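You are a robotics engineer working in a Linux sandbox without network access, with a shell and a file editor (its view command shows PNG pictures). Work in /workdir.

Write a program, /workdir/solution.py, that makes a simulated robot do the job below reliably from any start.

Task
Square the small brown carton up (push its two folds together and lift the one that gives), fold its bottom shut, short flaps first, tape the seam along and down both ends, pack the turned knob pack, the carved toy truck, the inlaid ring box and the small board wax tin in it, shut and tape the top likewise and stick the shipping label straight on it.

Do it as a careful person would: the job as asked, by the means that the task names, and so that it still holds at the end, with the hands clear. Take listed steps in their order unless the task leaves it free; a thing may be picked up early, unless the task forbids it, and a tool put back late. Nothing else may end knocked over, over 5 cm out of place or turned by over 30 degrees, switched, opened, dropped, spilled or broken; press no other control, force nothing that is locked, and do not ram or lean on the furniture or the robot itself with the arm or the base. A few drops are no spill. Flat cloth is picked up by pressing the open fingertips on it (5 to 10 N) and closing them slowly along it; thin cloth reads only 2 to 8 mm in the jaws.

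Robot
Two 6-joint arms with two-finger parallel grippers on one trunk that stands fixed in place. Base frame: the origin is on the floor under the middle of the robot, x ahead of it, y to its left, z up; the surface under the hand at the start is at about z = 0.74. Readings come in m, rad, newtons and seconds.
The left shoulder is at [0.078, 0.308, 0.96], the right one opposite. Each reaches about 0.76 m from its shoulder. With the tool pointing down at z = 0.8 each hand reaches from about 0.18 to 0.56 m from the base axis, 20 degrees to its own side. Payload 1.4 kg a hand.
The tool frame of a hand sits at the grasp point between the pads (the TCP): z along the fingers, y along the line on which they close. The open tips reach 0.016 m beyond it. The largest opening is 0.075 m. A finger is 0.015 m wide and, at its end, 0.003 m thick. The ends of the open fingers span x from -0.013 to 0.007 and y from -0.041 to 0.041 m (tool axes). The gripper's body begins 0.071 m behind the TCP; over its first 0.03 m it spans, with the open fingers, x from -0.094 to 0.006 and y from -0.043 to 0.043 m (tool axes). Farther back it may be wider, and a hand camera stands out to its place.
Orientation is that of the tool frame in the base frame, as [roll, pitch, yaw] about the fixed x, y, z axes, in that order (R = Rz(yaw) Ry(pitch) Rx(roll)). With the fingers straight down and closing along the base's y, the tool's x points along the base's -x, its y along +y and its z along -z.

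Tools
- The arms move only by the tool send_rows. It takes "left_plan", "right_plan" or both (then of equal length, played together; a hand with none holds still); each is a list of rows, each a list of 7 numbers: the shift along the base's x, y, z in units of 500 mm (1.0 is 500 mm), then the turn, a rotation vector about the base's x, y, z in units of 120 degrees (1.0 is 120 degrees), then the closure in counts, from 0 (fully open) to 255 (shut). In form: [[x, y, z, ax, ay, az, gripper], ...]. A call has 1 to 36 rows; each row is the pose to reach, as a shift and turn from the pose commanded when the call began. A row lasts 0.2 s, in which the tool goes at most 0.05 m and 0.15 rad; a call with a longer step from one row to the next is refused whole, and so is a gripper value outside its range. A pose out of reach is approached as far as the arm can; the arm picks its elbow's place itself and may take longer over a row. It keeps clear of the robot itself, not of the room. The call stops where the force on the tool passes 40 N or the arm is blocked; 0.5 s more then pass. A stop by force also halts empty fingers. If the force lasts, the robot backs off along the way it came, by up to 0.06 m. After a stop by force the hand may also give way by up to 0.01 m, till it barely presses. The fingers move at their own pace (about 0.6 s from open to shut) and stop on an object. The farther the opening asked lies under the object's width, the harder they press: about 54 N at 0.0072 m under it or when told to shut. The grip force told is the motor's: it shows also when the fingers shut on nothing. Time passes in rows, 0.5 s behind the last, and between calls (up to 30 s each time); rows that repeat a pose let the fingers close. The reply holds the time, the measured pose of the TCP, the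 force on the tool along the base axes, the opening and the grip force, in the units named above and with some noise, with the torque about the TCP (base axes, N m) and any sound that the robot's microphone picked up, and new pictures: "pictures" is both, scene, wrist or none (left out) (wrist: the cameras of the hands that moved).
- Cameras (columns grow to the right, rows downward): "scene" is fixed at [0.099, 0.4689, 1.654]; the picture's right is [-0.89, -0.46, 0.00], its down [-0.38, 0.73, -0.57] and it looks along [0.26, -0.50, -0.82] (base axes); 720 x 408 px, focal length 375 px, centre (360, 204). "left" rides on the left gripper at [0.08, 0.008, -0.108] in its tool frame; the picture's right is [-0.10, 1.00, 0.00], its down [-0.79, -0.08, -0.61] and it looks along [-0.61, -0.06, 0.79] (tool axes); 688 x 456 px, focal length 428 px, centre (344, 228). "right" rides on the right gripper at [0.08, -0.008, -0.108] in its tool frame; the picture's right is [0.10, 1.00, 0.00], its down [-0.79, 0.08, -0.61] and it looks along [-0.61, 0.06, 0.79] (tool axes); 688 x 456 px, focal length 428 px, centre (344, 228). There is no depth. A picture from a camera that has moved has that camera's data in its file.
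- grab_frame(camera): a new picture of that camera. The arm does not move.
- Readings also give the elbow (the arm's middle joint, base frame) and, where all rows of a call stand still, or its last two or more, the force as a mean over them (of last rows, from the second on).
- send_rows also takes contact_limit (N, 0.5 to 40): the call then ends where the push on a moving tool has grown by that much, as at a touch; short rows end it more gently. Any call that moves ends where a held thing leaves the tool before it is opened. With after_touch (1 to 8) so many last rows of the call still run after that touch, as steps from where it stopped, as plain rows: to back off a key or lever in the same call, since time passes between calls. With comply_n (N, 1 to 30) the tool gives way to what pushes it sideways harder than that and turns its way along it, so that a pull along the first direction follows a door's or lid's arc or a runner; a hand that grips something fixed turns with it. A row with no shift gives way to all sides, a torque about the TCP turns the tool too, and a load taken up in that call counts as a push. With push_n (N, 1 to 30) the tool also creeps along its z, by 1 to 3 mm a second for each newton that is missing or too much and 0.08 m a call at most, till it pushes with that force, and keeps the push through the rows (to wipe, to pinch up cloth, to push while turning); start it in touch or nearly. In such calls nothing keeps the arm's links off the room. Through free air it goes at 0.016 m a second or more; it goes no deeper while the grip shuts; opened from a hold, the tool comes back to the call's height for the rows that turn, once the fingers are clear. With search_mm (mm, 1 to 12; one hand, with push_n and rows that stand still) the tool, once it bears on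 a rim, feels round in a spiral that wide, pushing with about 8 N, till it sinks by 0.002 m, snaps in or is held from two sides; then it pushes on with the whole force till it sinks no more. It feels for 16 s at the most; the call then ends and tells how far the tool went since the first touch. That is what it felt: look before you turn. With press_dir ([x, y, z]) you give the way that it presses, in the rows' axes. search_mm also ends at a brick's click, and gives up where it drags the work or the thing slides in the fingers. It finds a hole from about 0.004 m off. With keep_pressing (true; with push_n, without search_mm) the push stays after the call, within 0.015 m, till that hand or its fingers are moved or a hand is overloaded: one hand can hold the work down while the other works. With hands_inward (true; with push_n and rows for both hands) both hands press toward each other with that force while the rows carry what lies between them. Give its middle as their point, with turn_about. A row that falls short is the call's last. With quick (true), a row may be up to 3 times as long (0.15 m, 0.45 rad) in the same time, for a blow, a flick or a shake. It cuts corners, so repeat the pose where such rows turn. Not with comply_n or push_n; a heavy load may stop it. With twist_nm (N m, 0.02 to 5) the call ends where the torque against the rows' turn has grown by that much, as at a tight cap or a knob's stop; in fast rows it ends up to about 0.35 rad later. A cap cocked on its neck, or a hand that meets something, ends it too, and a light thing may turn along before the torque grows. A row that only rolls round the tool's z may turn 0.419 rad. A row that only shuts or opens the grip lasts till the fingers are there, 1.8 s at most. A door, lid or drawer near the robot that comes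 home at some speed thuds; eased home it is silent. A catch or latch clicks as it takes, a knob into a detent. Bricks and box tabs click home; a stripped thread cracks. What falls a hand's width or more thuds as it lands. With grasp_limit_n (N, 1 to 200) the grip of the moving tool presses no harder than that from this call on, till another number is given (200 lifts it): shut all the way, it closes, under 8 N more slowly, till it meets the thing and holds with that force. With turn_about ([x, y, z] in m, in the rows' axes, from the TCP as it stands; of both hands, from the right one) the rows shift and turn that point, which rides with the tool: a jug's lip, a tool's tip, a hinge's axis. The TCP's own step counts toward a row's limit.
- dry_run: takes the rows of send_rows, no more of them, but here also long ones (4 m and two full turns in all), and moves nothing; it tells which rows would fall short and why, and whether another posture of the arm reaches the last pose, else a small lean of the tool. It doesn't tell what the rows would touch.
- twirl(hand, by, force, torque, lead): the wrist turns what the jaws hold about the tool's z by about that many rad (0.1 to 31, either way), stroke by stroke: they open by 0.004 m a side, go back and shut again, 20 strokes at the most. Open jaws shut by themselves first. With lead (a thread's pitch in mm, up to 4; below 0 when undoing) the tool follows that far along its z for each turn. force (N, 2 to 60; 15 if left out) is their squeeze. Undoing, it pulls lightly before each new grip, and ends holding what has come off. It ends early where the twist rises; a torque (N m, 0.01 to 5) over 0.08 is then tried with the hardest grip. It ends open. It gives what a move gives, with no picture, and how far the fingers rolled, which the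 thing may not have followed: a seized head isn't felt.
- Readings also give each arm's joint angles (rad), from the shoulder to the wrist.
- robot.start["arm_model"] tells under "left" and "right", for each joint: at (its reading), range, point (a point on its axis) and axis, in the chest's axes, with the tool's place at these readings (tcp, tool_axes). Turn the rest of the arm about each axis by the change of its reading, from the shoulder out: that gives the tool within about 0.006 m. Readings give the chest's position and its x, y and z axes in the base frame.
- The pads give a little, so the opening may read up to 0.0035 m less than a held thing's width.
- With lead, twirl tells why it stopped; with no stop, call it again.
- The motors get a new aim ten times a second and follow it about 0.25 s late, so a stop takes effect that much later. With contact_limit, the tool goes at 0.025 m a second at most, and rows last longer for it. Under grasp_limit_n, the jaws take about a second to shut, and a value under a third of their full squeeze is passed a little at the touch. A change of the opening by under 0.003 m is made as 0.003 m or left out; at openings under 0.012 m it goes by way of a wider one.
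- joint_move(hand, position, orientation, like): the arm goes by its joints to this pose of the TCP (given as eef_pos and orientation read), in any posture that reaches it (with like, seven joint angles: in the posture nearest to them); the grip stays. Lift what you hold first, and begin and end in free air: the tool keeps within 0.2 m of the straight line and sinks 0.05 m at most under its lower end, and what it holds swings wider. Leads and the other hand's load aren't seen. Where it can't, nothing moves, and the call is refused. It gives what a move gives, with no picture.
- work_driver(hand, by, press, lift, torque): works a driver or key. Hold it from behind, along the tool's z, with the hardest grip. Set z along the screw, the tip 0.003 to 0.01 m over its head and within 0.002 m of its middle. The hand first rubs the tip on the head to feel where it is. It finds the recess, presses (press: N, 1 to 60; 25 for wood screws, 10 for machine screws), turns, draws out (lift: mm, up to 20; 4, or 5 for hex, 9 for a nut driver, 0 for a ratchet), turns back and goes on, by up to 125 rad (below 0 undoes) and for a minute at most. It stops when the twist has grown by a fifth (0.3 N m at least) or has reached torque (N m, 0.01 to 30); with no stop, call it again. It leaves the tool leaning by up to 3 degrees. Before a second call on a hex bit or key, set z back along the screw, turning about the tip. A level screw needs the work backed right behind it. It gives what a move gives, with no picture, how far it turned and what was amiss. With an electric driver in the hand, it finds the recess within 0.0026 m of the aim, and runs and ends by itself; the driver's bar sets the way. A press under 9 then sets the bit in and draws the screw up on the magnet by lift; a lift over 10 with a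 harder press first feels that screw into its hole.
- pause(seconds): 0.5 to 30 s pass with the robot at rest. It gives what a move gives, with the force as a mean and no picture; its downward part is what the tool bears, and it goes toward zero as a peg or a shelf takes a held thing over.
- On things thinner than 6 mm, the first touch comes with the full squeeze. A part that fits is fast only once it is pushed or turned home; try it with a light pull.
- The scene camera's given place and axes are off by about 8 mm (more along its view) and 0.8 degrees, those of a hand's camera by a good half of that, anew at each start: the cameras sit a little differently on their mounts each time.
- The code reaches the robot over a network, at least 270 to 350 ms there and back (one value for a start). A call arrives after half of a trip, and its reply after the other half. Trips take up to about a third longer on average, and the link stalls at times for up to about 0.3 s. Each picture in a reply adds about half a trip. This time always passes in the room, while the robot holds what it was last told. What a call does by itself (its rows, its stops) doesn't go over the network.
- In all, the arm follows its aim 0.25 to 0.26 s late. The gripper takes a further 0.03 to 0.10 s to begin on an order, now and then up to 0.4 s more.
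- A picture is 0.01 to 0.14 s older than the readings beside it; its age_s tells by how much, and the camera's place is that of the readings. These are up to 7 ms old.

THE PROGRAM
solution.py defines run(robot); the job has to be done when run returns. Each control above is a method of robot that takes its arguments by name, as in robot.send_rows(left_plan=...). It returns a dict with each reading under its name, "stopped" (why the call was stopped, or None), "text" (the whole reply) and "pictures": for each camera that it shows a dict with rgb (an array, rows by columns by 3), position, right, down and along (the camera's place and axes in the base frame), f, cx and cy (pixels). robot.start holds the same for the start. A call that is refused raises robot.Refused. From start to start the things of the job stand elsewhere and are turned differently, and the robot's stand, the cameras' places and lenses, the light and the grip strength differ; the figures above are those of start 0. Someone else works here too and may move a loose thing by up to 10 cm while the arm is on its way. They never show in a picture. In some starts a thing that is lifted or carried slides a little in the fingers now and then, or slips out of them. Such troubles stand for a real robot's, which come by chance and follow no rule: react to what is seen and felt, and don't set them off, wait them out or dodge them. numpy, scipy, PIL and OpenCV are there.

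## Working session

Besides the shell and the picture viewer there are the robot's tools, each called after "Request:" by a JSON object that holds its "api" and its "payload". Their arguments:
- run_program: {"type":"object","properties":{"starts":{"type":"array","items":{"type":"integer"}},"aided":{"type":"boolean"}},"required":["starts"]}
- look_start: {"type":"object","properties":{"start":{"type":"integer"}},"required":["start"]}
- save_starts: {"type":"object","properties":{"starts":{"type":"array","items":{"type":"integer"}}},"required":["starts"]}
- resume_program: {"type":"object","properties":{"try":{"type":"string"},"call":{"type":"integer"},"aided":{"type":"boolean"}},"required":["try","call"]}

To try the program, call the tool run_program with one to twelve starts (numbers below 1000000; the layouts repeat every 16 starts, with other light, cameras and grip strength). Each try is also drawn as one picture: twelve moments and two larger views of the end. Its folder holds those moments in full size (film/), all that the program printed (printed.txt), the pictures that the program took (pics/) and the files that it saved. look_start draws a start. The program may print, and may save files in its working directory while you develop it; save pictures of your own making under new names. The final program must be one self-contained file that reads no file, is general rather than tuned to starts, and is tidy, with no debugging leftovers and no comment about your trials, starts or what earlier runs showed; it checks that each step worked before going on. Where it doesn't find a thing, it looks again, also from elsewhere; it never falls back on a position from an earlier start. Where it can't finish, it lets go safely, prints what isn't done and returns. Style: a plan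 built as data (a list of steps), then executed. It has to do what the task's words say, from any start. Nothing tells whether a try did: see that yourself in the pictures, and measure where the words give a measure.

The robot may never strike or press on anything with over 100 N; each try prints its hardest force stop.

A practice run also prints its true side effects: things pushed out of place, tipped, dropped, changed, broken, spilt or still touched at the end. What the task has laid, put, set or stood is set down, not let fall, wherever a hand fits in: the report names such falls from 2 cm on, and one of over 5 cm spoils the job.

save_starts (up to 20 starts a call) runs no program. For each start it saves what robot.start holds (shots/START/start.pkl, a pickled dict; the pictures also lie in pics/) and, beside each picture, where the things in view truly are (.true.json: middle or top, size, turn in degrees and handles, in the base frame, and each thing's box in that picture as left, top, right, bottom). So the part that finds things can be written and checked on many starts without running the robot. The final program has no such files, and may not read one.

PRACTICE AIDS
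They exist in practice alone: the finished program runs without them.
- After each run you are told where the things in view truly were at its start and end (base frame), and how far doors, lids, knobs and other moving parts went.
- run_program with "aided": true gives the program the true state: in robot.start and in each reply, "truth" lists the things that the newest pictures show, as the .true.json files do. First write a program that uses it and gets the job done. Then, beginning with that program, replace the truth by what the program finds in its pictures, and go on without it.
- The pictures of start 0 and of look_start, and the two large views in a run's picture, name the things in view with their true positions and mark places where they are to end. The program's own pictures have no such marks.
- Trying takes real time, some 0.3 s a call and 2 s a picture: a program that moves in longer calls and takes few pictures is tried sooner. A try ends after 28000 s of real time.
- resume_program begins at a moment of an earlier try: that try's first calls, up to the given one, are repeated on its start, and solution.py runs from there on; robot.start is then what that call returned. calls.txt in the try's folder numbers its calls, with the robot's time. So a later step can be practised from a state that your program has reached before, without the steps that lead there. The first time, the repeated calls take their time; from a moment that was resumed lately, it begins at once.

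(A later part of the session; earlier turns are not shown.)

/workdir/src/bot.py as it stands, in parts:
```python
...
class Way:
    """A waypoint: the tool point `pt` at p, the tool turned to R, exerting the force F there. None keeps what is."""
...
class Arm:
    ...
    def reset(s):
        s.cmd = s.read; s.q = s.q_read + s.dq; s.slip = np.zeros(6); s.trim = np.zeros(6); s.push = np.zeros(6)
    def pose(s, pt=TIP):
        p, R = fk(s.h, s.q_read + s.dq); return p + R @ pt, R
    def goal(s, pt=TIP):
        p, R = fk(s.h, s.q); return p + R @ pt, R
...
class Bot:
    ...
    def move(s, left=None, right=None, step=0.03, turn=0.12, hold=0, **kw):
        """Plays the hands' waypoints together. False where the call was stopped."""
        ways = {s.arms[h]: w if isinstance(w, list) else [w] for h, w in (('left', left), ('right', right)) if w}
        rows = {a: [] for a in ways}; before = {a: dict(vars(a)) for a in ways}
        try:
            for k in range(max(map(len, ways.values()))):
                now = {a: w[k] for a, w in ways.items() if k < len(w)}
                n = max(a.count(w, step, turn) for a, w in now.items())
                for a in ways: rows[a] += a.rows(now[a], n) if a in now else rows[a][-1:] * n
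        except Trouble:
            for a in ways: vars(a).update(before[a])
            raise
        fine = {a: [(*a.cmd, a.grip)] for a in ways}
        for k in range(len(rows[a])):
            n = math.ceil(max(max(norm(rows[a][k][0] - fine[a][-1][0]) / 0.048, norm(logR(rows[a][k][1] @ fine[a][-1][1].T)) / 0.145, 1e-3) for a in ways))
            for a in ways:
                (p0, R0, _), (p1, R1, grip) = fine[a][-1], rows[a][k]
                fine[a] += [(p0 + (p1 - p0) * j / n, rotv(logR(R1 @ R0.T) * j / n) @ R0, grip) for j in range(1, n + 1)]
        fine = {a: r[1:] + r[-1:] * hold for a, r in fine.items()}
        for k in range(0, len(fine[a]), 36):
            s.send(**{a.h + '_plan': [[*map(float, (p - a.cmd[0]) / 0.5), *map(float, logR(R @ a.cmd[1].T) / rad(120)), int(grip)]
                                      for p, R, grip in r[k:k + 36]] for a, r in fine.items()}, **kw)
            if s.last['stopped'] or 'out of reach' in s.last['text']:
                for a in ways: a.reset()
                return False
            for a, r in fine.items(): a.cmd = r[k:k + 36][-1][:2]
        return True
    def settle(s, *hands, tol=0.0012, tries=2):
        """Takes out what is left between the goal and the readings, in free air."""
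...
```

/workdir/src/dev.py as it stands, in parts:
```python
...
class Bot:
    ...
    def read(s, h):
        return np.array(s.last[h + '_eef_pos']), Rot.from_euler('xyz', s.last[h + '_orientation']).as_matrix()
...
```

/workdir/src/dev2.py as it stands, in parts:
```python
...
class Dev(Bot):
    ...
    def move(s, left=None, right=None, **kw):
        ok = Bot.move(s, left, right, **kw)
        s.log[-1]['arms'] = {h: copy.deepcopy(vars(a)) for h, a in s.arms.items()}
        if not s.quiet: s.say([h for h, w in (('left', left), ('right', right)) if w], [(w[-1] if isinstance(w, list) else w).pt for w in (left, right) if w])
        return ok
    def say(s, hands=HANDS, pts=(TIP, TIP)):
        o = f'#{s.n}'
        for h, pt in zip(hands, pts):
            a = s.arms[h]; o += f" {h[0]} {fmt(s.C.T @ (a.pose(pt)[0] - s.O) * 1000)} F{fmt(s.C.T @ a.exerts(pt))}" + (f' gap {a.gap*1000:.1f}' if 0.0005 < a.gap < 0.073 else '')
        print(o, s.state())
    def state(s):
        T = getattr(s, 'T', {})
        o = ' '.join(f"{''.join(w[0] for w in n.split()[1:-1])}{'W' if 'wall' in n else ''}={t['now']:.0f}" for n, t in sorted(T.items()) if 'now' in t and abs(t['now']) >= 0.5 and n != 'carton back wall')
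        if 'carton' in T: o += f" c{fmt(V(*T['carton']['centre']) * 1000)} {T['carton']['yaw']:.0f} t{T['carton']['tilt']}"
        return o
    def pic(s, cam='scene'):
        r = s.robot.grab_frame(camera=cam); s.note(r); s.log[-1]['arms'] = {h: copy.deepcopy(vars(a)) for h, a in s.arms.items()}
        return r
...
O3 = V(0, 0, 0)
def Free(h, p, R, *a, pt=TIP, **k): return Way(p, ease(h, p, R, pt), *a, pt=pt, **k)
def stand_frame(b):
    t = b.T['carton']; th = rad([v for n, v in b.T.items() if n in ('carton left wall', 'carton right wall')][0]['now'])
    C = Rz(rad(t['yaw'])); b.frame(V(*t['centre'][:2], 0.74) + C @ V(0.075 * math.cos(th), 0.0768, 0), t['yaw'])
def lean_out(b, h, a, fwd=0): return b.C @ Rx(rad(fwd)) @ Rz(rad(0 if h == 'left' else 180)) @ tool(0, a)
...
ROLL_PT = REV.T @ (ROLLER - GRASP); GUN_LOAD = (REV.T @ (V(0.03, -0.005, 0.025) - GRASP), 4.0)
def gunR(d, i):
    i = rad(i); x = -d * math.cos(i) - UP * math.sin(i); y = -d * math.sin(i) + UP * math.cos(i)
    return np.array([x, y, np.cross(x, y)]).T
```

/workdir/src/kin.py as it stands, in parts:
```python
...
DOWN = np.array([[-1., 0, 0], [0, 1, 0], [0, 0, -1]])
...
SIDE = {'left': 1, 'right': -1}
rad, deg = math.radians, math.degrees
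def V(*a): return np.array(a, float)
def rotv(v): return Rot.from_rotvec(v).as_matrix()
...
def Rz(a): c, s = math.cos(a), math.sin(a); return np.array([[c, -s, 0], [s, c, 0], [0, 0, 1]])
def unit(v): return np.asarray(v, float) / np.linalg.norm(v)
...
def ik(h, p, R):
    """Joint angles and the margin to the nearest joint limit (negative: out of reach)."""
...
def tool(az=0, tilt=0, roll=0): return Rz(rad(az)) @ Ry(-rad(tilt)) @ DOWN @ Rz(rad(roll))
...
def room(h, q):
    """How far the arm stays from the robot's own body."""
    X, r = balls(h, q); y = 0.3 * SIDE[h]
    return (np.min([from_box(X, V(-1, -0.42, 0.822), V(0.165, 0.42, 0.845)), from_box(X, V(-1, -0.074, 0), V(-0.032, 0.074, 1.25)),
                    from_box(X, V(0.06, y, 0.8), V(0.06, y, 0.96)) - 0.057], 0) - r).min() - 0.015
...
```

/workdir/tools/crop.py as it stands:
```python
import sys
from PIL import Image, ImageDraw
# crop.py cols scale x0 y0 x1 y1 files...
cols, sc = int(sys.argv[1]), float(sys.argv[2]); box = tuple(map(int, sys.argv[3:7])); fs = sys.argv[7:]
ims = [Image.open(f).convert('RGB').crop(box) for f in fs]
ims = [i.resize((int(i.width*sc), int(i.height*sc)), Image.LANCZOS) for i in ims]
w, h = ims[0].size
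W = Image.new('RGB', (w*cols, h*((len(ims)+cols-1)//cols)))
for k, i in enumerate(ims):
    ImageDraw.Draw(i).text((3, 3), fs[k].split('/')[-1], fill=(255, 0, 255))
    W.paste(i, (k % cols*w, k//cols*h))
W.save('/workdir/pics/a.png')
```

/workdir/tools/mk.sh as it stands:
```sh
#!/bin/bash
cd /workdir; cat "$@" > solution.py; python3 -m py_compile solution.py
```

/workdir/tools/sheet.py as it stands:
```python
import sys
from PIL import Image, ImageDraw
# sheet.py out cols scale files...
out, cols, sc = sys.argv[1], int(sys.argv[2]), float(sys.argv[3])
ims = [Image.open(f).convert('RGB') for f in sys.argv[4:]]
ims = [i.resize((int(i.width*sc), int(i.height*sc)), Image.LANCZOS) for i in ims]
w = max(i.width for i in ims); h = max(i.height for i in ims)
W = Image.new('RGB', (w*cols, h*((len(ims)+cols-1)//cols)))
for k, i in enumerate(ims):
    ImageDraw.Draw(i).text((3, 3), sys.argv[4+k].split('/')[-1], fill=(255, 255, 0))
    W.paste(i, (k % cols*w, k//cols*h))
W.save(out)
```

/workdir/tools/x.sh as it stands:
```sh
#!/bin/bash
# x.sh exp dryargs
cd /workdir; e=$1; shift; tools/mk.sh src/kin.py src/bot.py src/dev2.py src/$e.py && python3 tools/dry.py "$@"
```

```bash
cd /workdir; python3 tools/crop.py 3 2 200 100 520 400 runs/036_start9/pics/*scene.png runs/036_start9/film/11*; python3 - <<'E'
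from PIL import Image
i=Image.open('/workdir/runs/036_start9/film.png'); print(i.size)
E
```

```text
(1280, 1000)
```

View /workdir/runs/036_start9/film.png

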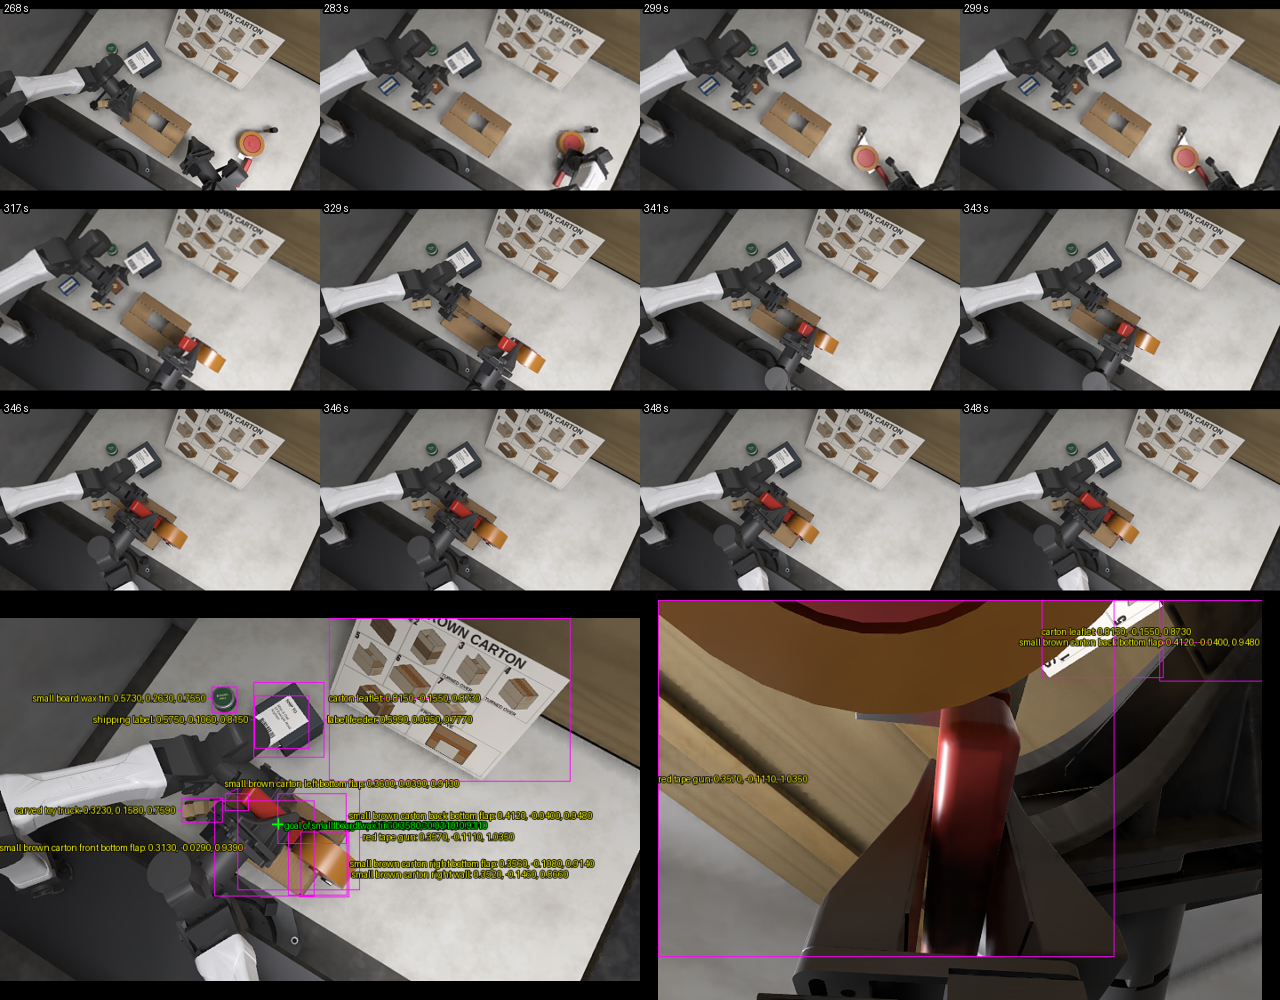

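```bash
cd /workdir; python3 - <<'E'
s=open('src/bot.py').read()
s=s.replace("                for a in ways: a.reset()\n","                for a in s.arms.values() if s.last['stopped'] else ways: a.reset()\n")
open('src/bot.py','w').write(s)
E
cat >> src/dev2.py <<'E'
def fetch_gun(b):
    g = V(0.396, -0.530, 0.765); up = V(0, 0, 0.1); b.quiet = True
    b.move(right=[Way(V(0.36, -0.42, 0.98), tool(-20, 10), pt=O3, joints=True), Way(g + up, DOWN, 90, pt=O3, joints=True)], hold=1)
    b.move(right=Way(g, pt=O3), step=0.02, hold=1); b.settle('right')
    b.move(right=Way(grip=255, pt=O3), hold=4)
    b.right.load = (DOWN.T @ V(0.11, 0.013, 0), 4.0); Z = Rz(rad(62)); g2 = V(0.37, -0.55, 0.765)
    b.move(right=[Way(g + up / 4, pt=O3), Way(g2 + up / 4, Z @ DOWN, pt=O3), Way(g2 + up / 20, pt=O3)], step=0.015, hold=1); b.settle('right')
    b.right.load = None
    b.move(right=Way(g2, pt=O3), hold=1); p, R = b.right.pose(O3); Z = Rz(math.atan2(-R[1, 0], -R[0, 0])); g3 = V(*p[:2], 0.765) + Z @ V(0.025, 0, 0)
    b.move(right=Way(grip=90, pt=O3), hold=3)
    b.move(right=[Way(g2 + up, pt=O3), Way(g3 + up, Z @ REV, pt=O3, joints=True)], turn=0.14, hold=1)
    b.move(right=Way(g3, pt=O3), step=0.02, hold=1); b.settle('right')
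    b.move(right=Way(grip=255, pt=O3), hold=4)
    b.right.load = GUN_LOAD; b.quiet = False
    b.move(right=Way(g3 + up * 1.8, pt=O3), step=0.015, hold=1)
E
cat > src/e16.py <<'E'
def make(robot): return Dev(robot, 9, ('034_start9', 118))
def main(b):
    W, F = b.W, b.F; stand_frame(b); H = 176.5
    def at(h, phi, back=0, f=0, grip=None, **k):
        s, a, x, r = (-1, 75, -100, 45) if h == 'left' else (1, 58, 100, 54)
        R = lean_out(b, h, a, s * phi); p = W(x, s * (76.8 - r * math.sin(rad(phi))), H + r * math.cos(rad(phi)))
        return Way(p - R[:, 2] * back / 1000, R, grip, F=(0, 0, -f), pt=O3, **k)
    def far(phi, f, r=60, **k):
        a = rad(phi)
        return Free('right', W(45, 76.8 - r * math.sin(a) + 4 * math.cos(a), H + r * math.cos(a) + 3 * math.sin(a)), lean_out(b, 'right', 35), 255, F=F(0, -f * math.cos(a), -f * math.sin(a)), **k)
    b.move(left=at('left', 70, f=1), right=Way(b.right.goal()[0] + V(0, 0, 0.04), grip=255))
    b.move(right=[far(20, 0, 100, joints=True), far(25, 0)], hold=1)
    for a, f in ((45, 2), (60, 3), (75, 5), (90, 6)):
        b.move(right=far(a, f), step=0.012, hold=1)
    b.move(left=at('left', 50), step=0.012, turn=0.08)
    b.move(left=at('left', 50, grip=200), hold=2)
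    b.move(left=at('left', 50, 50))
    Rl = lean_out(b, 'left', 65)
    b.move(left=[Way(W(-140, -10, 255), Rl, 100, joints=True), Way(W(-85, -8, 245))], hold=1); b.settle('left')
    for y, z, f in ((-8, 215, 2), (-2, 195, 5), (0, 181, 8)):
        b.move(left=Way(W(-85, y, z), F=(0, 0, -f)), step=0.01, hold=2)
    b.move(right=Way(F=F(0, 0, -5)), hold=10)
    b.move(right=Way(W(70, 10, 260)), hold=1); b.pic()
    fetch_gun(b); stand_frame(b)
    b.move(right=Way(W(190, 0, 170), gunR(-b.C[:, 0], 66) @ REV, pt=ROLL_PT, joints=True), turn=0.08, hold=2)
E
tools/x.sh e16 034_start9 118
```

```text
dry ok
```

Request:
{"api": "resume_program", "payload": {"try": "034_start9", "call": 118, "aided": true}}

```text
start 9: the program ran to its end; ended at 337 s after 31 calls; force stops 0; side effects: gp carton back bottom is still touched; gp carton front bottom is still touched; gp gun is still touched; picture: runs/037_start9/film.png
truly, at the start (base frame, m): small brown carton middle [0.464, -0.133, 0.742], turned -95.0 degrees; turned knob pack middle [0.32, 0.332, 0.758], turned -18.0 degrees; small brown carton inside top [0.419, -0.129, 0.818], turned -95.0 degrees; carved toy truck middle [0.323, 0.158, 0.759], turned -51.0 degrees; inlaid ring box middle [0.426, 0.146, 0.759], turned -104.0 degrees; small board wax tin middle [0.573, 0.263, 0.755], turned -50.0 degrees; shipping label middle [0.575, 0.106, 0.815], turned -115.0 degrees; small brown carton left bottom flap middle [0.382, -0.091, 0.748], turned to 0.0 degrees (shut 90.0, open 0.0); small brown carton front bottom flap middle [0.375, -0.125, 0.742], turned to 0.0 degrees (shut 90.0, open 0.0); small brown carton left wall middle [0.467, -0.098, 0.748], turned to 2.0 degrees (shut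 90.0, open 0.0); small brown carton back bottom flap middle [0.362, -0.274, 0.751], turned to 0.0 degrees (shut 90.0, open 0.0); small brown carton left top flap middle [0.552, -0.106, 0.748], turned to 0.0 degrees (shut 90.0, open 0.0); small brown carton back wall middle [0.45, -0.283, 0.751], turned to 178.0 degrees (shut 90.0, open 0.0); small brown carton front top flap middle [0.552, -0.141, 0.742], turned to 0.0 degrees (shut 90.0, open 0.0); label feeder middle [0.599, 0.095, 0.777], turned -115.0 degrees; small brown carton back top flap middle [0.538, -0.291, 0.751], turned to 0.0 degrees (shut 90.0, open 0.0)
truly, at the end (base frame, m): small brown carton middle [0.286, -0.105, 0.866], turned -95.0 degrees; small brown carton inside top [0.362, -0.111, 0.911], turned -95.0 degrees; carved toy truck middle [0.323, 0.158, 0.759], turned -51.0 degrees; inlaid ring box middle [0.426, 0.146, 0.759], turned -104.0 degrees; small board wax tin middle [0.573, 0.263, 0.755], turned -50.0 degrees; shipping label middle [0.575, 0.106, 0.815], turned -115.0 degrees; small brown carton left bottom flap middle [0.369, -0.038, 0.913], turned to 90.0 degrees (shut 90.0, open 0.0); small brown carton left wall middle [0.372, 0.0, 0.866], turned to 89.9 degrees (shut 90.0, open 0.0); red tape gun middle [0.342, -0.287, 1.072], turned -91.0 degrees; small brown carton back bottom flap middle [0.401, -0.115, 0.917], turned to 90.3 degrees (shut 90.0, open 0.0); small brown carton front bottom flap middle [0.324, -0.108, 0.917], turned to 90.3 degrees (shut 90.0, open 0.0); small brown carton back wall middle [0.439, -0.118, 0.866], turned to 90.1 degrees (shut 90.0, open 0.0); small brown carton right bottom flap middle [0.356, -0.185, 0.913], turned to 90.0 degrees (shut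 90.0, open 0.0); small brown carton right wall middle [0.353, -0.223, 0.866], turned to 89.9 degrees (shut 90.0, open 0.0); small brown carton right top flap middle [0.353, -0.223, 0.782], turned to 0.0 degrees (shut 90.0, open 0.0); label feeder middle [0.599, 0.095, 0.777], turned -115.0 degrees
truly, parts that move: small brown carton left bottom flap turns from 90 (shut) to 0 (open) degrees: 0 at the start, 0 to 90.2 on the way, 90 at the end; small brown carton front bottom flap turns from 90 (shut) to 0 (open) degrees: 0 at the start, -0.1 to 90.3 on the way, 90.3 at the end; small brown carton left wall turns from 90 (shut) to 0 (open) degrees: 2 at the start, 2 to 92.3 on the way, 89.9 at the end; small brown carton back bottom flap turns from 90 (shut) to 0 (open) degrees: 0 at the start, -1.4 to 90.3 on the way, 90.3 at the end; small brown carton left top flap turns from 90 (shut) to 0 (open) degrees: 0 at the start, 0 to 0 on the way, 0 at the end; small brown carton back wall turns from 90 (shut) to 0 (open) degrees: 178 at the start, 87.7 to 178 on the way, 90.1 at the end; small brown carton front top flap turns from 90 (shut) to 0 (open) degrees: 0 at the start, 0 to 0 on the way, 0 at the end; small brown carton back top flap turns from 90 (shut) to 0 (open) degrees: 0 at the start, -0.2 to 3.3 on the way, -0.2 at the end
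#119 l [-98 -39 196] F[-2 1 -0] gap 2.6 r [133 24 274] F[0 -1 0] bb=38 bt=1 fb=69 lb=90 lW=91 rb=89 rW=91 c[291 -106 870] -95 t91
#120 r [47 55 233] F[-1 0 -1] bb=38 bt=1 fb=69 lb=90 lW=91 rb=89 rW=91 c[291 -107 871] -95 t91
#121 r [48 41 220] F[-0 -2 -2] bb=48 fb=69 lb=90 lW=91 rb=89 rW=91 c[289 -107 870] -95 t91
#122 r [46 34 210] F[-0 -2 -3] bb=61 fb=69 lb=90 lW=92 rb=89 rW=92 c[289 -108 870] -95 t91
#123 r [47 30 205] F[-1 -2 -7] bb=66 bt=0 fb=69 lb=90 lW=92 rb=89 rW=92 c[289 -108 869] -95 t91
#124 r [46 34 202] F[-3 -0 -12] bb=67 bt=3 fb=70 lb=90 lW=91 rb=89 rW=91 c[291 -108 867] -95 t90
#125 l [-97 -49 206] F[-3 0 1] gap 2.6 bb=86 bt=1 fb=52 lb=90 lW=91 rb=89 rW=91 c[288 -106 867] -95 t90
#126 l [-97 -49 207] F[-3 0 1] gap 16.6 bb=86 bt=1 fb=47 lb=90 lW=90 rb=89 rW=90 c[287 -105 866] -95 t90
#127 l [-145 -35 218] F[-6 -5 -0] gap 16.6 bb=87 bt=1 fb=47 lb=90 lW=90 rb=90 rW=90 c[287 -105 866] -95 t90
#128 l [-83 -11 249] F[-2 -1 1] gap 45.6 bb=87 fb=47 lb=90 lW=90 rb=90 rW=90 c[287 -105 866] -95 t90
#129 l [-84 -8 246] F[-1 -0 1] gap 45.6 bb=88 fb=47 lb=90 lW=90 rb=90 rW=90 c[287 -105 866] -95 t90
#130 l [-85 -10 219] F[-1 -1 -1] gap 45.6 bb=88 fb=57 lb=90 lW=90 rb=90 rW=90 c[286 -105 866] -95 t90
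#131 l [-85 -11 192] F[-2 0 -3] gap 45.6 bb=88 fb=81 lb=90 lW=90 rb=90 rW=90 c[286 -105 866] -95 t90
#132 l [-83 -6 184] F[-2 -0 -7] gap 45.6 bb=90 fb=90 lb=90 lW=90 rb=90 rW=90 c[286 -105 866] -95 t90
#133 r [46 26 183] F[-0 -1 -5] bb=90 fb=90 lb=90 lW=90 rb=90 rW=90 c[286 -105 866] -95 t90
#134 r [70 8 260] F[-0 0 -0] bb=90 fb=90 lb=90 lW=90 rb=90 rW=90 c[286 -105 866] -95 t90
#148 r [419 49 204] F[0 -0 -0] gap 21.8 bb=90 fb=90 lb=90 lW=90 rb=90 rW=90 c[286 -105 866] -95 t90
#149 r [192 -1 172] F[-0 -2 2] gap 21.8 bb=90 fb=90 lb=90 lW=90 rb=90 rW=90 c[286 -105 866] -95 t90
```

```bash
cd /workdir; cat > src/e15.py <<'E'
def make(robot): return Dev(robot, 9, ('037_start9', 149))
def main(b):
    W, F = b.W, b.F; stand_frame(b); d = -b.C[:, 0]
    b.move(left=Way(F=(0, 0, -12)), hold=1)
    def gun(x, z, i, fx=0, fz=0, y=0): return Way(W(x, y, z), gunR(d, i) @ REV, pt=ROLL_PT, F=F(fx, 0, fz))
    b.move(right=gun(145, 135, 70), step=0.015, hold=2)
    b.move(right=gun(128, 135, 70, -1), step=0.015, hold=2)
    b.move(right=gun(126, 135, 70, -3), step=0.015, hold=2); b.pic()
    b.move(right=gun(126, 170, 70, -3), step=0.01, hold=1)
    b.move(right=[gun(122, 186, 66, -2, -2), gun(110, 192, 64, 0, -5)], step=0.01, hold=1)
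    b.move(right=[gun(80, 192, 62, 0, -6)], step=0.01, hold=1); b.pic()
    b.move(right=[gun(40, 192, 62, 0, -6)], step=0.01, hold=1); b.pic()
    b.move(right=[gun(0, 192, 62, 0, -6)], step=0.01, hold=1); b.pic()
E
tools/x.sh e15 037_start9 149
```

```text
dry ok
```

Request:
{"api": "resume_program", "payload": {"try": "037_start9", "call": 149, "aided": true}}

```text
start 9: the program ran to its end; ended at 354 s after 13 calls; force stops 0; side effects: gp carton back bottom is still touched; gp carton front bottom is still touched; gp gun is still touched; picture: runs/038_start9/film.png
truly, at the start (base frame, m): small brown carton middle [0.464, -0.133, 0.742], turned -95.0 degrees; turned knob pack middle [0.32, 0.332, 0.758], turned -18.0 degrees; small brown carton inside top [0.419, -0.129, 0.818], turned -95.0 degrees; carved toy truck middle [0.323, 0.158, 0.759], turned -51.0 degrees; inlaid ring box middle [0.426, 0.146, 0.759], turned -104.0 degrees; small board wax tin middle [0.573, 0.263, 0.755], turned -50.0 degrees; shipping label middle [0.575, 0.106, 0.815], turned -115.0 degrees; small brown carton left bottom flap middle [0.382, -0.091, 0.748], turned to 0.0 degrees (shut 90.0, open 0.0); small brown carton front bottom flap middle [0.375, -0.125, 0.742], turned to 0.0 degrees (shut 90.0, open 0.0); small brown carton left wall middle [0.467, -0.098, 0.748], turned to 2.0 degrees (shut 90.0, open 0.0); small brown carton back bottom flap middle [0.362, -0.274, 0.751], turned to 0.0 degrees (shut 90.0, open 0.0); small brown carton left top flap middle [0.552, -0.106, 0.748], turned to 0.0 degrees (shut 90.0, open 0.0); small brown carton back wall middle [0.45, -0.283, 0.751], turned to 178.0 degrees (shut 90.0, open 0.0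); small brown carton front top flap middle [0.552, -0.141, 0.742], turned to 0.0 degrees (shut 90.0, open 0.0); label feeder middle [0.599, 0.095, 0.777], turned -115.0 degrees; small brown carton back top flap middle [0.538, -0.291, 0.751], turned to 0.0 degrees (shut 90.0, open 0.0)
truly, at the end (base frame, m): small brown carton middle [0.287, -0.105, 0.866], turned -95.0 degrees; carved toy truck middle [0.323, 0.158, 0.759], turned -51.0 degrees; inlaid ring box middle [0.426, 0.146, 0.759], turned -104.0 degrees; small board wax tin middle [0.573, 0.263, 0.755], turned -50.0 degrees; shipping label middle [0.575, 0.106, 0.815], turned -115.0 degrees; small brown carton left bottom flap middle [0.37, -0.038, 0.913], turned to 90.0 degrees (shut 90.0, open 0.0); small brown carton left wall middle [0.373, 0.0, 0.866], turned to 89.9 degrees (shut 90.0, open 0.0); red tape gun middle [0.36, -0.085, 1.078], turned -94.0 degrees; small brown carton back bottom flap middle [0.402, -0.114, 0.917], turned to 90.2 degrees (shut 90.0, open 0.0); small brown carton front bottom flap middle [0.325, -0.108, 0.917], turned to 90.3 degrees (shut 90.0, open 0.0); small brown carton back wall middle [0.44, -0.118, 0.866], turned to 90.1 degrees (shut 90.0, open 0.0); small brown carton right bottom flap middle [0.357, -0.185, 0.913], turned to 90.0 degrees (shut 90.0, open 0.0); small brown carton right wall middle [0.354, -0.223, 0.866], turned to 89.9 degrees (shut 90.0, open 0.0); label feeder middle [0.599, 0.095, 0.777], turned -115.0 degrees
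truly, parts that move: small brown carton left bottom flap turns from 90 (shut) to 0 (open) degrees: 0 at the start, 0 to 90.1 on the way, 90 at the end; small brown carton front bottom flap turns from 90 (shut) to 0 (open) degrees: 0 at the start, 0 to 90.3 on the way, 90.3 at the end; small brown carton left wall turns from 90 (shut) to 0 (open) degrees: 2 at the start, 2 to 91.6 on the way, 89.9 at the end; small brown carton back bottom flap turns from 90 (shut) to 0 (open) degrees: 0 at the start, 0 to 90.3 on the way, 90.2 at the end; small brown carton left top flap turns from 90 (shut) to 0 (open) degrees: 0 at the start, 0 to 0 on the way, 0 at the end; small brown carton back wall turns from 90 (shut) to 0 (open) degrees: 178 at the start, 88.4 to 178 on the way, 90.1 at the end; small brown carton front top flap turns from 90 (shut) to 0 (open) degrees: 0 at the start, 0 to 0 on the way, 0 at the end; small brown carton back top flap turns from 90 (shut) to 0 (open) degrees: 0 at the start, 0 to 0 on the way, 0 at the end
#150 l [-86 -4 183] F[-3 -1 -11] gap 45.6 bb=90 fb=90 lb=90 lW=90 rb=90 rW=90 c[286 -105 866] -95 t90
#151 r [145 -0 135] F[0 1 -0] gap 21.8 bb=90 fb=90 lb=90 lW=90 rb=90 rW=90 c[286 -105 866] -95 t90
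#152 r [128 -2 132] F[-1 2 -1] gap 21.8 bb=90 fb=90 lb=90 lW=90 rb=90 rW=90 c[286 -105 866] -95 t90
#153 r [123 -1 136] F[-2 3 -1] gap 21.8 bb=90 fb=90 lb=90 lW=90 rb=90 rW=90 c[287 -103 868] -95 t90
#155 r [121 -2 172] F[-2 4 -2] gap 21.8 bb=90 fb=90 lb=90 lW=90 rb=90 rW=90 c[287 -102 869] -95 t90
#156 r [110 -5 181] F[0 1 -3] gap 21.8 bb=90 fb=90 lb=90 lW=90 rb=90 rW=90 c[287 -105 866] -95 t90
#157 r [88 -6 182] F[-1 -0 -2] gap 21.8 bb=90 fb=90 lb=90 lW=90 rb=90 rW=90 c[287 -105 866] -95 t90
#159 r [50 -6 183] F[-1 -0 -2] gap 21.8 bb=90 fb=90 lb=90 lW=90 rb=90 rW=90 c[287 -105 866] -95 t90
#161 r [9 -4 184] F[-1 -0 -3] gap 21.8 bb=90 fb=90 lb=90 lW=90 rb=90 rW=90 c[287 -105 866] -95 t90
```

```bash
cd /workdir; python3 tools/crop.py 2 3 250 130 520 350 runs/038_start9/pics/*scene.png; python3 - <<'E'
import pickle
L=pickle.load(open('runs/038_start9/log.pkl','rb'))
for r in L[-13:]:
    print(r['n'], r.get('right_wrist_force'), [l for l in r['text'].split('\n') if 'sound' in l or 'hear' in l], [(t['centre'],t['foot_top_z']) for t in r.get('truth',[]) if 'gun' in t['name']], [t['name'] for t in r.get('truth',[]) if 'tape' in t['name'] and 'gun' not in t['name']])
print(L[-2]['text'][:1500])
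E
```

```text
150 [1.1, 0.3, -2.9] [] [([0.342, -0.287, 1.072], [0.906, 1.238])] []
151 [0.6, -0.9, -2.3] [] [([0.346, -0.25, 1.035], [0.869, 1.202])] []
152 [0.0, -3.3, -5.7] [] [([0.346, -0.234, 1.032], [0.866, 1.198])] []
153 [-0.1, -5.8, -6.1] [] [([0.347, -0.232, 1.036], [0.869, 1.202])] []
154 None [] [([0.347, -0.232, 1.036], [0.869, 1.202])] []
155 [-0.4, -4.3, -5.9] [] [([0.346, -0.23, 1.071], [0.905, 1.238])] []
156 [-0.4, -1.1, -2.5] [] [([0.349, -0.195, 1.079], [0.914, 1.245])] []
157 [-0.1, -2.0, -0.9] ['heard: rip'] [([0.352, -0.165, 1.078], [0.914, 1.242])] []
158 None [] [([0.352, -0.165, 1.078], [0.914, 1.242])] []
159 [-0.7, -2.9, -0.6] ['heard: rip'] [([0.356, -0.126, 1.078], [0.914, 1.242])] []
160 None [] [([0.356, -0.126, 1.078], [0.914, 1.242])] []
161 [-1.2, -2.2, 0.4] ['heard: rip'] [([0.36, -0.085, 1.078], [0.914, 1.242])] []
162 None [] [([0.36, -0.085, 1.078], [0.914, 1.242])] []
time_s: 353.1
left_eef_pos: [0.37, -0.0246, 0.9389]
left_orientation: [3.037, 1.169, 1.403]
left_wrist_force: [1.2, 0.1, 14.5]
left_wrist_torque: [-0.08, 0.28, 0.01]
left_finger_gap: 0.0456
left_grip_force: 0.0
left_joint angles: [0.539, 0.272, 0.0, 2.037, -0.003, 0.62, -0.679]
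left_elbow: [0.1378, 0.253, 1.2142]
right_eef_pos: [0.3782, -0.0409, 1.1158]
right_orientation: [-1.626, 1.087, -1.714]
right_wrist_force: [-1.2, -2.2, 0.4]
right_wrist_torque: [-0.06, 0.07, 0.02]
right_finger_gap: 0.0218
right_grip_force: 57.0
right_joint angles: [1.086, -0.019, 0.0, 2.07, -0.412, 2.751, -0.421]
right_elbow: [0.0669, -0.287, 1.2241]
right joints allow a turn about the tool's z of: [2.443, -1.571]
chest position: [-0.0002, 0.0001, 0.9601]
chest axes: [[1.0, 0.0, 0.0002], [0.0, 1.0, 0.0], [-0.0002, 0.0, 1.0]]
heard: rip
```

View /workdir/pics/a.png

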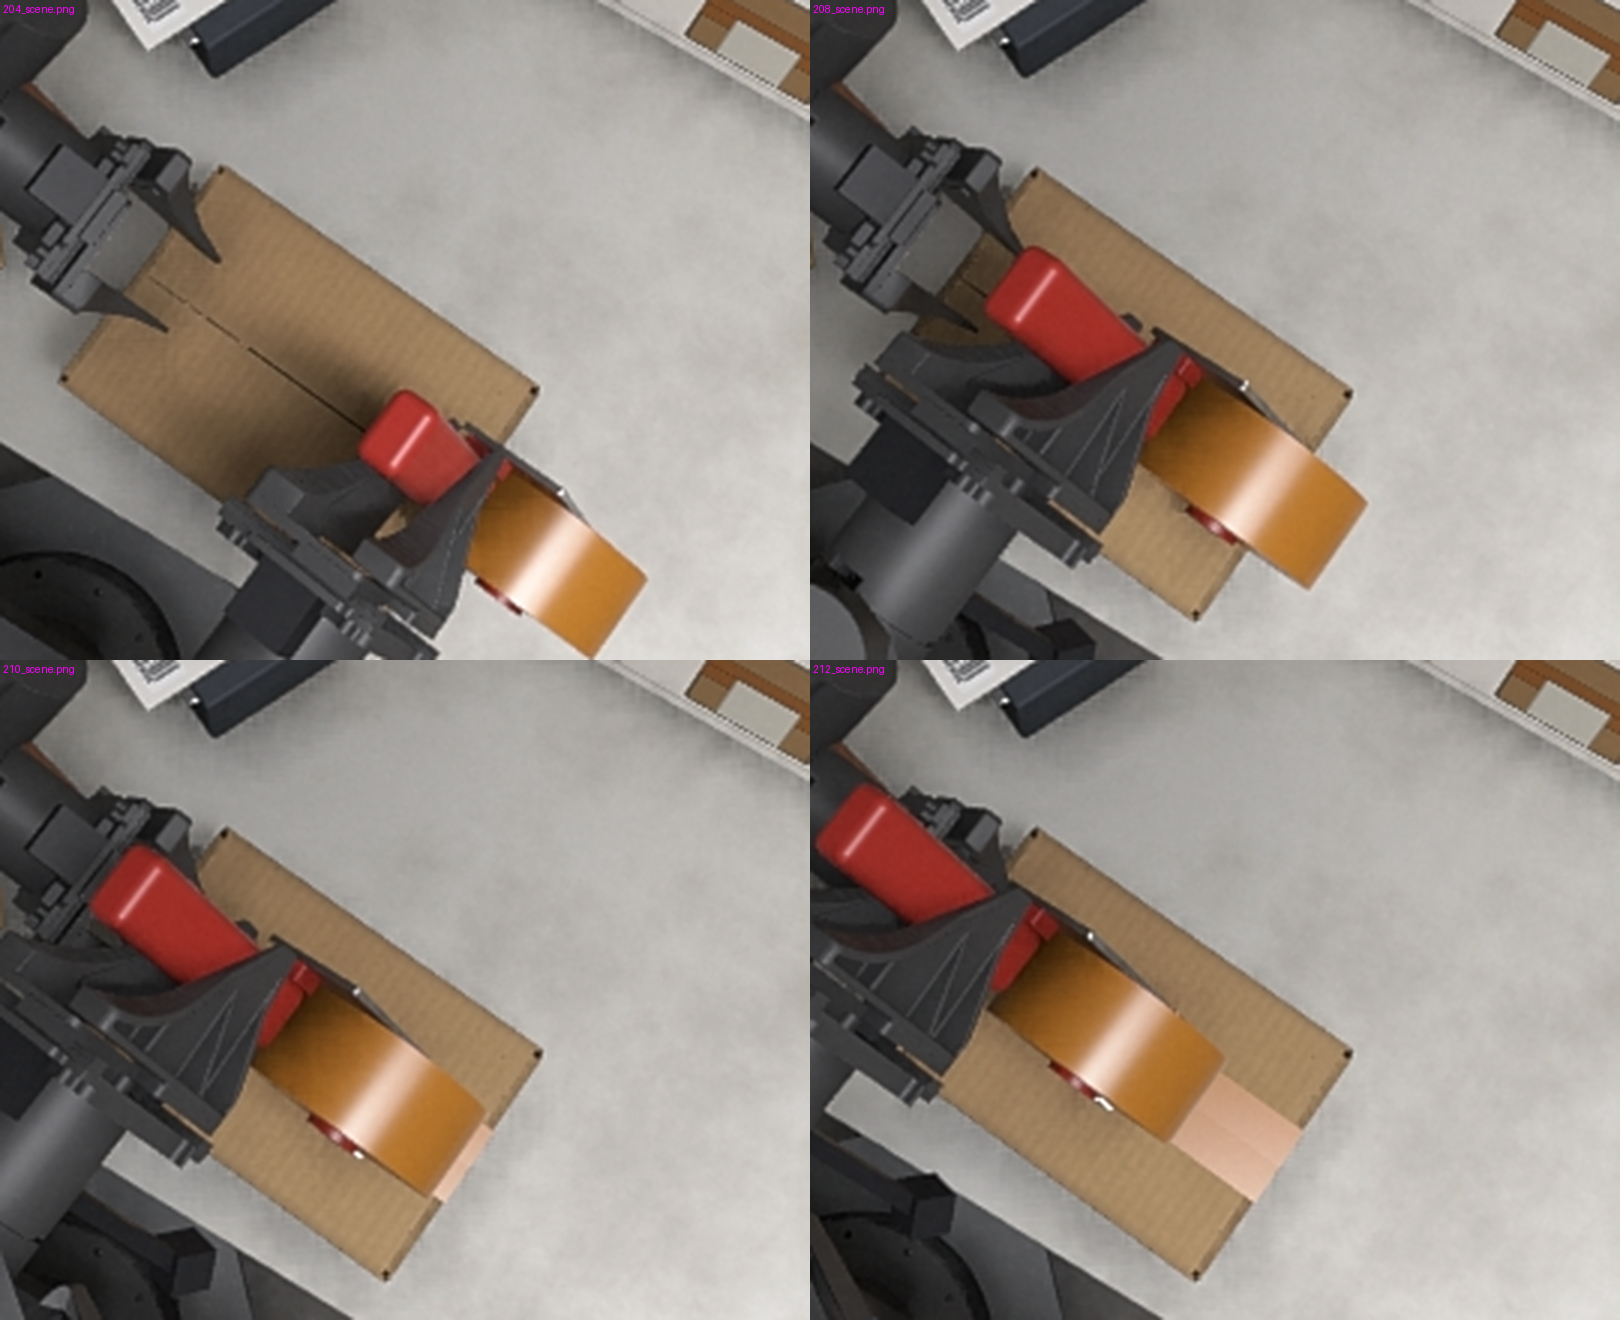

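```bash
cd /workdir; python3 - <<'E'
s=open('src/dev2.py').read()
s=s.replace("        print(o, s.state())","        print(o, s.state(), *[l for l in s.last['text'].split('\\n') if l.startswith('heard')])")
s=s.replace("if 'now' in t and abs(t['now']) >= 0.5 and n != 'carton back wall')","if 'now' in t and abs(t['now']) >= 0.5 and n != 'carton back wall' and n not in getattr(s, 'mute', ()))")
open('src/dev2.py','w').write(s)
E
cat > src/e17.py <<'E'
def make(robot): return Dev(robot, 9, ('038_start9', 162))
def main(b):
    W, F = b.W, b.F; stand_frame(b); d = -b.C[:, 0]; b.mute = ('carton left bottom flap', 'carton right bottom flap', 'carton left wall', 'carton right wall')
    RP = ROLL_PT - V(0.009, 0, 0)
    def gun(x, z, i, fx=0, fz=0, y=0): return Way(W(x, y, z), gunR(d, i) @ REV, pt=RP, F=F(fx, 0, fz))
    b.move(left=Way(W(-95, 0, 195)), hold=1)
    b.move(left=[Way(W(-220, 0, 200)), Way(V(0.36, 0.33, 0.93), lean_out(b, 'left', 70), joints=True)], hold=1)
    b.move(right=[gun(-50, 192, 55, 0, -5), gun(-100, 192, 45, 0, -5)], step=0.012, hold=1); b.pic('left')
    b.move(right=[gun(-116, 191, 42, 0, -3), gun(-124, 184, 42, 0, -2), gun(-126, 170, 42, 1, -1)], step=0.008, hold=1); b.pic('left')
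    b.move(right=[gun(-126, 130, 42, 1, -1)], step=0.008, hold=1); b.pic('left')
    for i in (52, 62, 72, 82):
        b.move(right=[gun(-126, 130, i, 1, -1)], step=0.008, turn=0.06, hold=1)
    b.pic('left')
    b.move(right=[gun(-150, 125, 82)], step=0.008, hold=1); b.pic('left'); b.pic()
E
tools/x.sh e17 038_start9 162
```

```text
#163 l [-61 28 279] F[-5 -1 -15] gap 45.6 bb=90 fb=90 c[287 -105 866] -95 t90
TROUBLE the left arm cannot reach [0.36 0.33 0.93] [-0.54  0.71  1.46  1.98  0.7  -2.7 ]
```

```bash
cd /workdir; python3 - <<'E'
exec(open('src/kin.py').read())
def look(h,eye,at,up):
    # camera in tool frame
    s=SIDE[h]; al=unit(V(-0.61,-0.06*s,0.79)); dn=unit(V(-0.79,-0.08*s,-0.61)); dn=unit(dn-al*(dn@al)); Rc=np.array([np.cross(dn,al),dn,al]).T
    a=unit(at-eye); best=None
    for r in range(0,360,10):
        d=unit(np.cross(a,np.cross(V(0,0,1),a))); d=rotv(a*rad(r))@d; R=np.array([np.cross(d,a),d,a]).T@Rc.T
        p=eye-R@V(0.08,0.008*s,-0.108); q,m=ik(h,p,R)
        if m>0.1 and room(h,q)>0: print(r,round(m,2),np.round(p,3),np.round(np.degrees(Rot.from_matrix(R).as_euler('xyz'))))
look('left',V(0.45,0.27,0.95),V(0.37,0,0.9),0)
E
```

```text
0 0.31 [0.412 0.143 0.924] [-175.   42.   81.]
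10 0.44 [0.413 0.143 0.924] [172.  42.  71.]
20 0.39 [0.413 0.143 0.924] [159.  41.  60.]
30 0.34 [0.414 0.143 0.924] [147.  38.  51.]
40 0.29 [0.414 0.143 0.924] [136.  33.  43.]
50 0.25 [0.414 0.143 0.925] [127.  28.  36.]
60 0.21 [0.415 0.143 0.925] [118.  21.  31.]
70 0.19 [0.415 0.142 0.925] [111.  14.  27.]
80 0.18 [0.415 0.142 0.926] [104.   7.  24.]
90 0.21 [0.415 0.142 0.926] [98. -0. 22.]
350 0.1 [0.412 0.144 0.924] [-162.   40.   91.]
```

```bash
cd /workdir; sed -i "s/Way(V(0.36, 0.33, 0.93), lean_out(b, 'left', 70), joints=True)/Way(V(0.45, 0.22, 0.91), Rot.from_euler('xyz', (172, 42, 71), degrees=True).as_matrix(), 0, pt=O3, joints=True)/" src/e17.py; tools/x.sh e17 038_start9 162
```

```text
dry ok
```

Request:
{"api": "resume_program", "payload": {"try": "038_start9", "call": 162, "aided": true}}

```text
start 9: the program ran to its end; ended at 377 s after 16 calls; force stops 0; side effects: gp gun is still touched; picture: runs/039_start9/film.png
truly, at the start (base frame, m): small brown carton middle [0.464, -0.133, 0.742], turned -95.0 degrees; turned knob pack middle [0.32, 0.332, 0.758], turned -18.0 degrees; small brown carton inside top [0.419, -0.129, 0.818], turned -95.0 degrees; carved toy truck middle [0.323, 0.158, 0.759], turned -51.0 degrees; inlaid ring box middle [0.426, 0.146, 0.759], turned -104.0 degrees; small board wax tin middle [0.573, 0.263, 0.755], turned -50.0 degrees; shipping label middle [0.575, 0.106, 0.815], turned -115.0 degrees; small brown carton left bottom flap middle [0.382, -0.091, 0.748], turned to 0.0 degrees (shut 90.0, open 0.0); small brown carton front bottom flap middle [0.375, -0.125, 0.742], turned to 0.0 degrees (shut 90.0, open 0.0); small brown carton left wall middle [0.467, -0.098, 0.748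], turned to 2.0 degrees (shut 90.0, open 0.0); small brown carton back bottom flap middle [0.362, -0.274, 0.751], turned to 0.0 degrees (shut 90.0, open 0.0); small brown carton left top flap middle [0.552, -0.106, 0.748], turned to 0.0 degrees (shut 90.0, open 0.0); small brown carton back wall middle [0.45, -0.283, 0.751], turned to 178.0 degrees (shut 90.0, open 0.0); small brown carton front top flap middle [0.552, -0.141, 0.742], turned to 0.0 degrees (shut 90.0, open 0.0); label feeder middle [0.599, 0.095, 0.777], turned -115.0 degrees; small brown carton back top flap middle [0.538, -0.291, 0.751], turned to 0.0 degrees (shut 90.0, open 0.0)
truly, at the end (base frame, m): small brown carton middle [0.283, -0.151, 0.866], turned -93.0 degrees; turned knob pack middle [0.32, 0.332, 0.758], turned -18.0 degrees; small brown carton inside top [0.36, -0.155, 0.911], turned -93.0 degrees; carved toy truck middle [0.323, 0.158, 0.759], turned -51.0 degrees; inlaid ring box middle [0.426, 0.146, 0.759], turned -104.0 degrees; small board wax tin middle [0.573, 0.263, 0.755], turned -50.0 degrees; shipping label middle [0.575, 0.106, 0.815], turned -115.0 degrees; red tape gun middle [0.37, 0.011, 1.009], turned -79.0 degrees; small brown carton left bottom flap middle [0.364, -0.082, 0.913], turned to 89.9 degrees (shut 90.0, open 0.0); small brown carton left wall middle [0.366, -0.044, 0.866], turned to 89.8 degrees (shut 90.0, open 0.0); label feeder middle [0.599, 0.095, 0.777], turned -115.0 degrees; small brown carton back bottom flap middle [0.398, -0.158, 0.917], turned to 90.0 degrees (shut 90.0, open 0.0); small brown carton front bottom flap middle [0.321, -0.153, 0.917], turned to 90.2 degrees (shut 90.0, open 0.0); small brown carton back wall middle [0.437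, -0.16, 0.866], turned to 90.2 degrees (shut 90.0, open 0.0); small brown carton left top flap middle [0.366, -0.044, 0.782], turned to 1.1 degrees (shut 90.0, open 0.0); small brown carton right bottom flap middle [0.356, -0.229, 0.913], turned to 89.9 degrees (shut 90.0, open 0.0)
truly, parts that move: small brown carton left bottom flap turns from 90 (shut) to 0 (open) degrees: 0 at the start, 0 to 90 on the way, 89.9 at the end; small brown carton front bottom flap turns from 90 (shut) to 0 (open) degrees: 0 at the start, 0 to 90.3 on the way, 90.2 at the end; small brown carton left wall turns from 90 (shut) to 0 (open) degrees: 2 at the start, 2 to 89.9 on the way, 89.8 at the end; small brown carton back bottom flap turns from 90 (shut) to 0 (open) degrees: 0 at the start, 0 to 90.3 on the way, 90 at the end; small brown carton left top flap turns from 90 (shut) to 0 (open) degrees: 0 at the start, 0 to 1.1 on the way, 1.1 at the end; small brown carton back wall turns from 90 (shut) to 0 (open) degrees: 178 at the start, 90.1 to 178 on the way, 90.2 at the end; small brown carton front top flap turns from 90 (shut) to 0 (open) degrees: 0 at the start, 0 to 1.1 on the way, 1.1 at the end; small brown carton back top flap turns from 90 (shut) to 0 (open) degrees: 0 at the start, 0 to 0.6 on the way, 0.6 at the end
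#163 l [-91 -4 198] F[-2 -1 1] gap 45.6 bb=90 fb=90 c[287 -105 866] -95 t90
#164 l [-334 55 177] F[-1 -0 0] bb=90 fb=90 c[287 -105 866] -95 t90
#165 r [-89 -2 195] F[-1 -0 -6] gap 21.8 bb=90 fb=90 c[287 -105 866] -95 t90 heard: rip, rip
#167 r [-120 -1 170] F[0 -0 -0] gap 21.8 bb=90 bt=1 fb=90 ft=1 lt=1 c[286 -110 866] -95 t90 heard: rip
#169 r [-119 -3 133] F[0 0 0] gap 21.8 bb=90 bt=1 fb=90 ft=1 lt=1 c[286 -112 866] -95 t90
#171 r [-118 -2 127] F[0 0 0] gap 21.8 bb=90 bt=1 fb=90 ft=1 lt=1 c[286 -113 866] -95 t90
#172 r [-119 -1 126] F[1 0 -0] gap 21.8 bb=90 bt=1 fb=90 ft=1 lt=1 c[285 -121 866] -94 t90
#173 r [-119 -0 126] F[1 -0 -0] gap 21.8 bb=90 bt=1 fb=90 ft=1 lt=1 c[284 -133 866] -94 t90
#174 r [-116 -2 127] F[0 1 -2] gap 21.8 bb=90 bt=1 fb=90 ft=1 lt=1 c[283 -151 866] -93 t90
#176 r [-153 -0 128] F[0 0 0] gap 21.8 bb=90 bt=1 fb=90 ft=1 lt=1 c[283 -151 866] -93 t90 heard: snap
```

```bash
cd /workdir; python3 tools/sheet.py pics/a.png 3 0.92 runs/039_start9/pics/*.png
```

```text
(no output)
```

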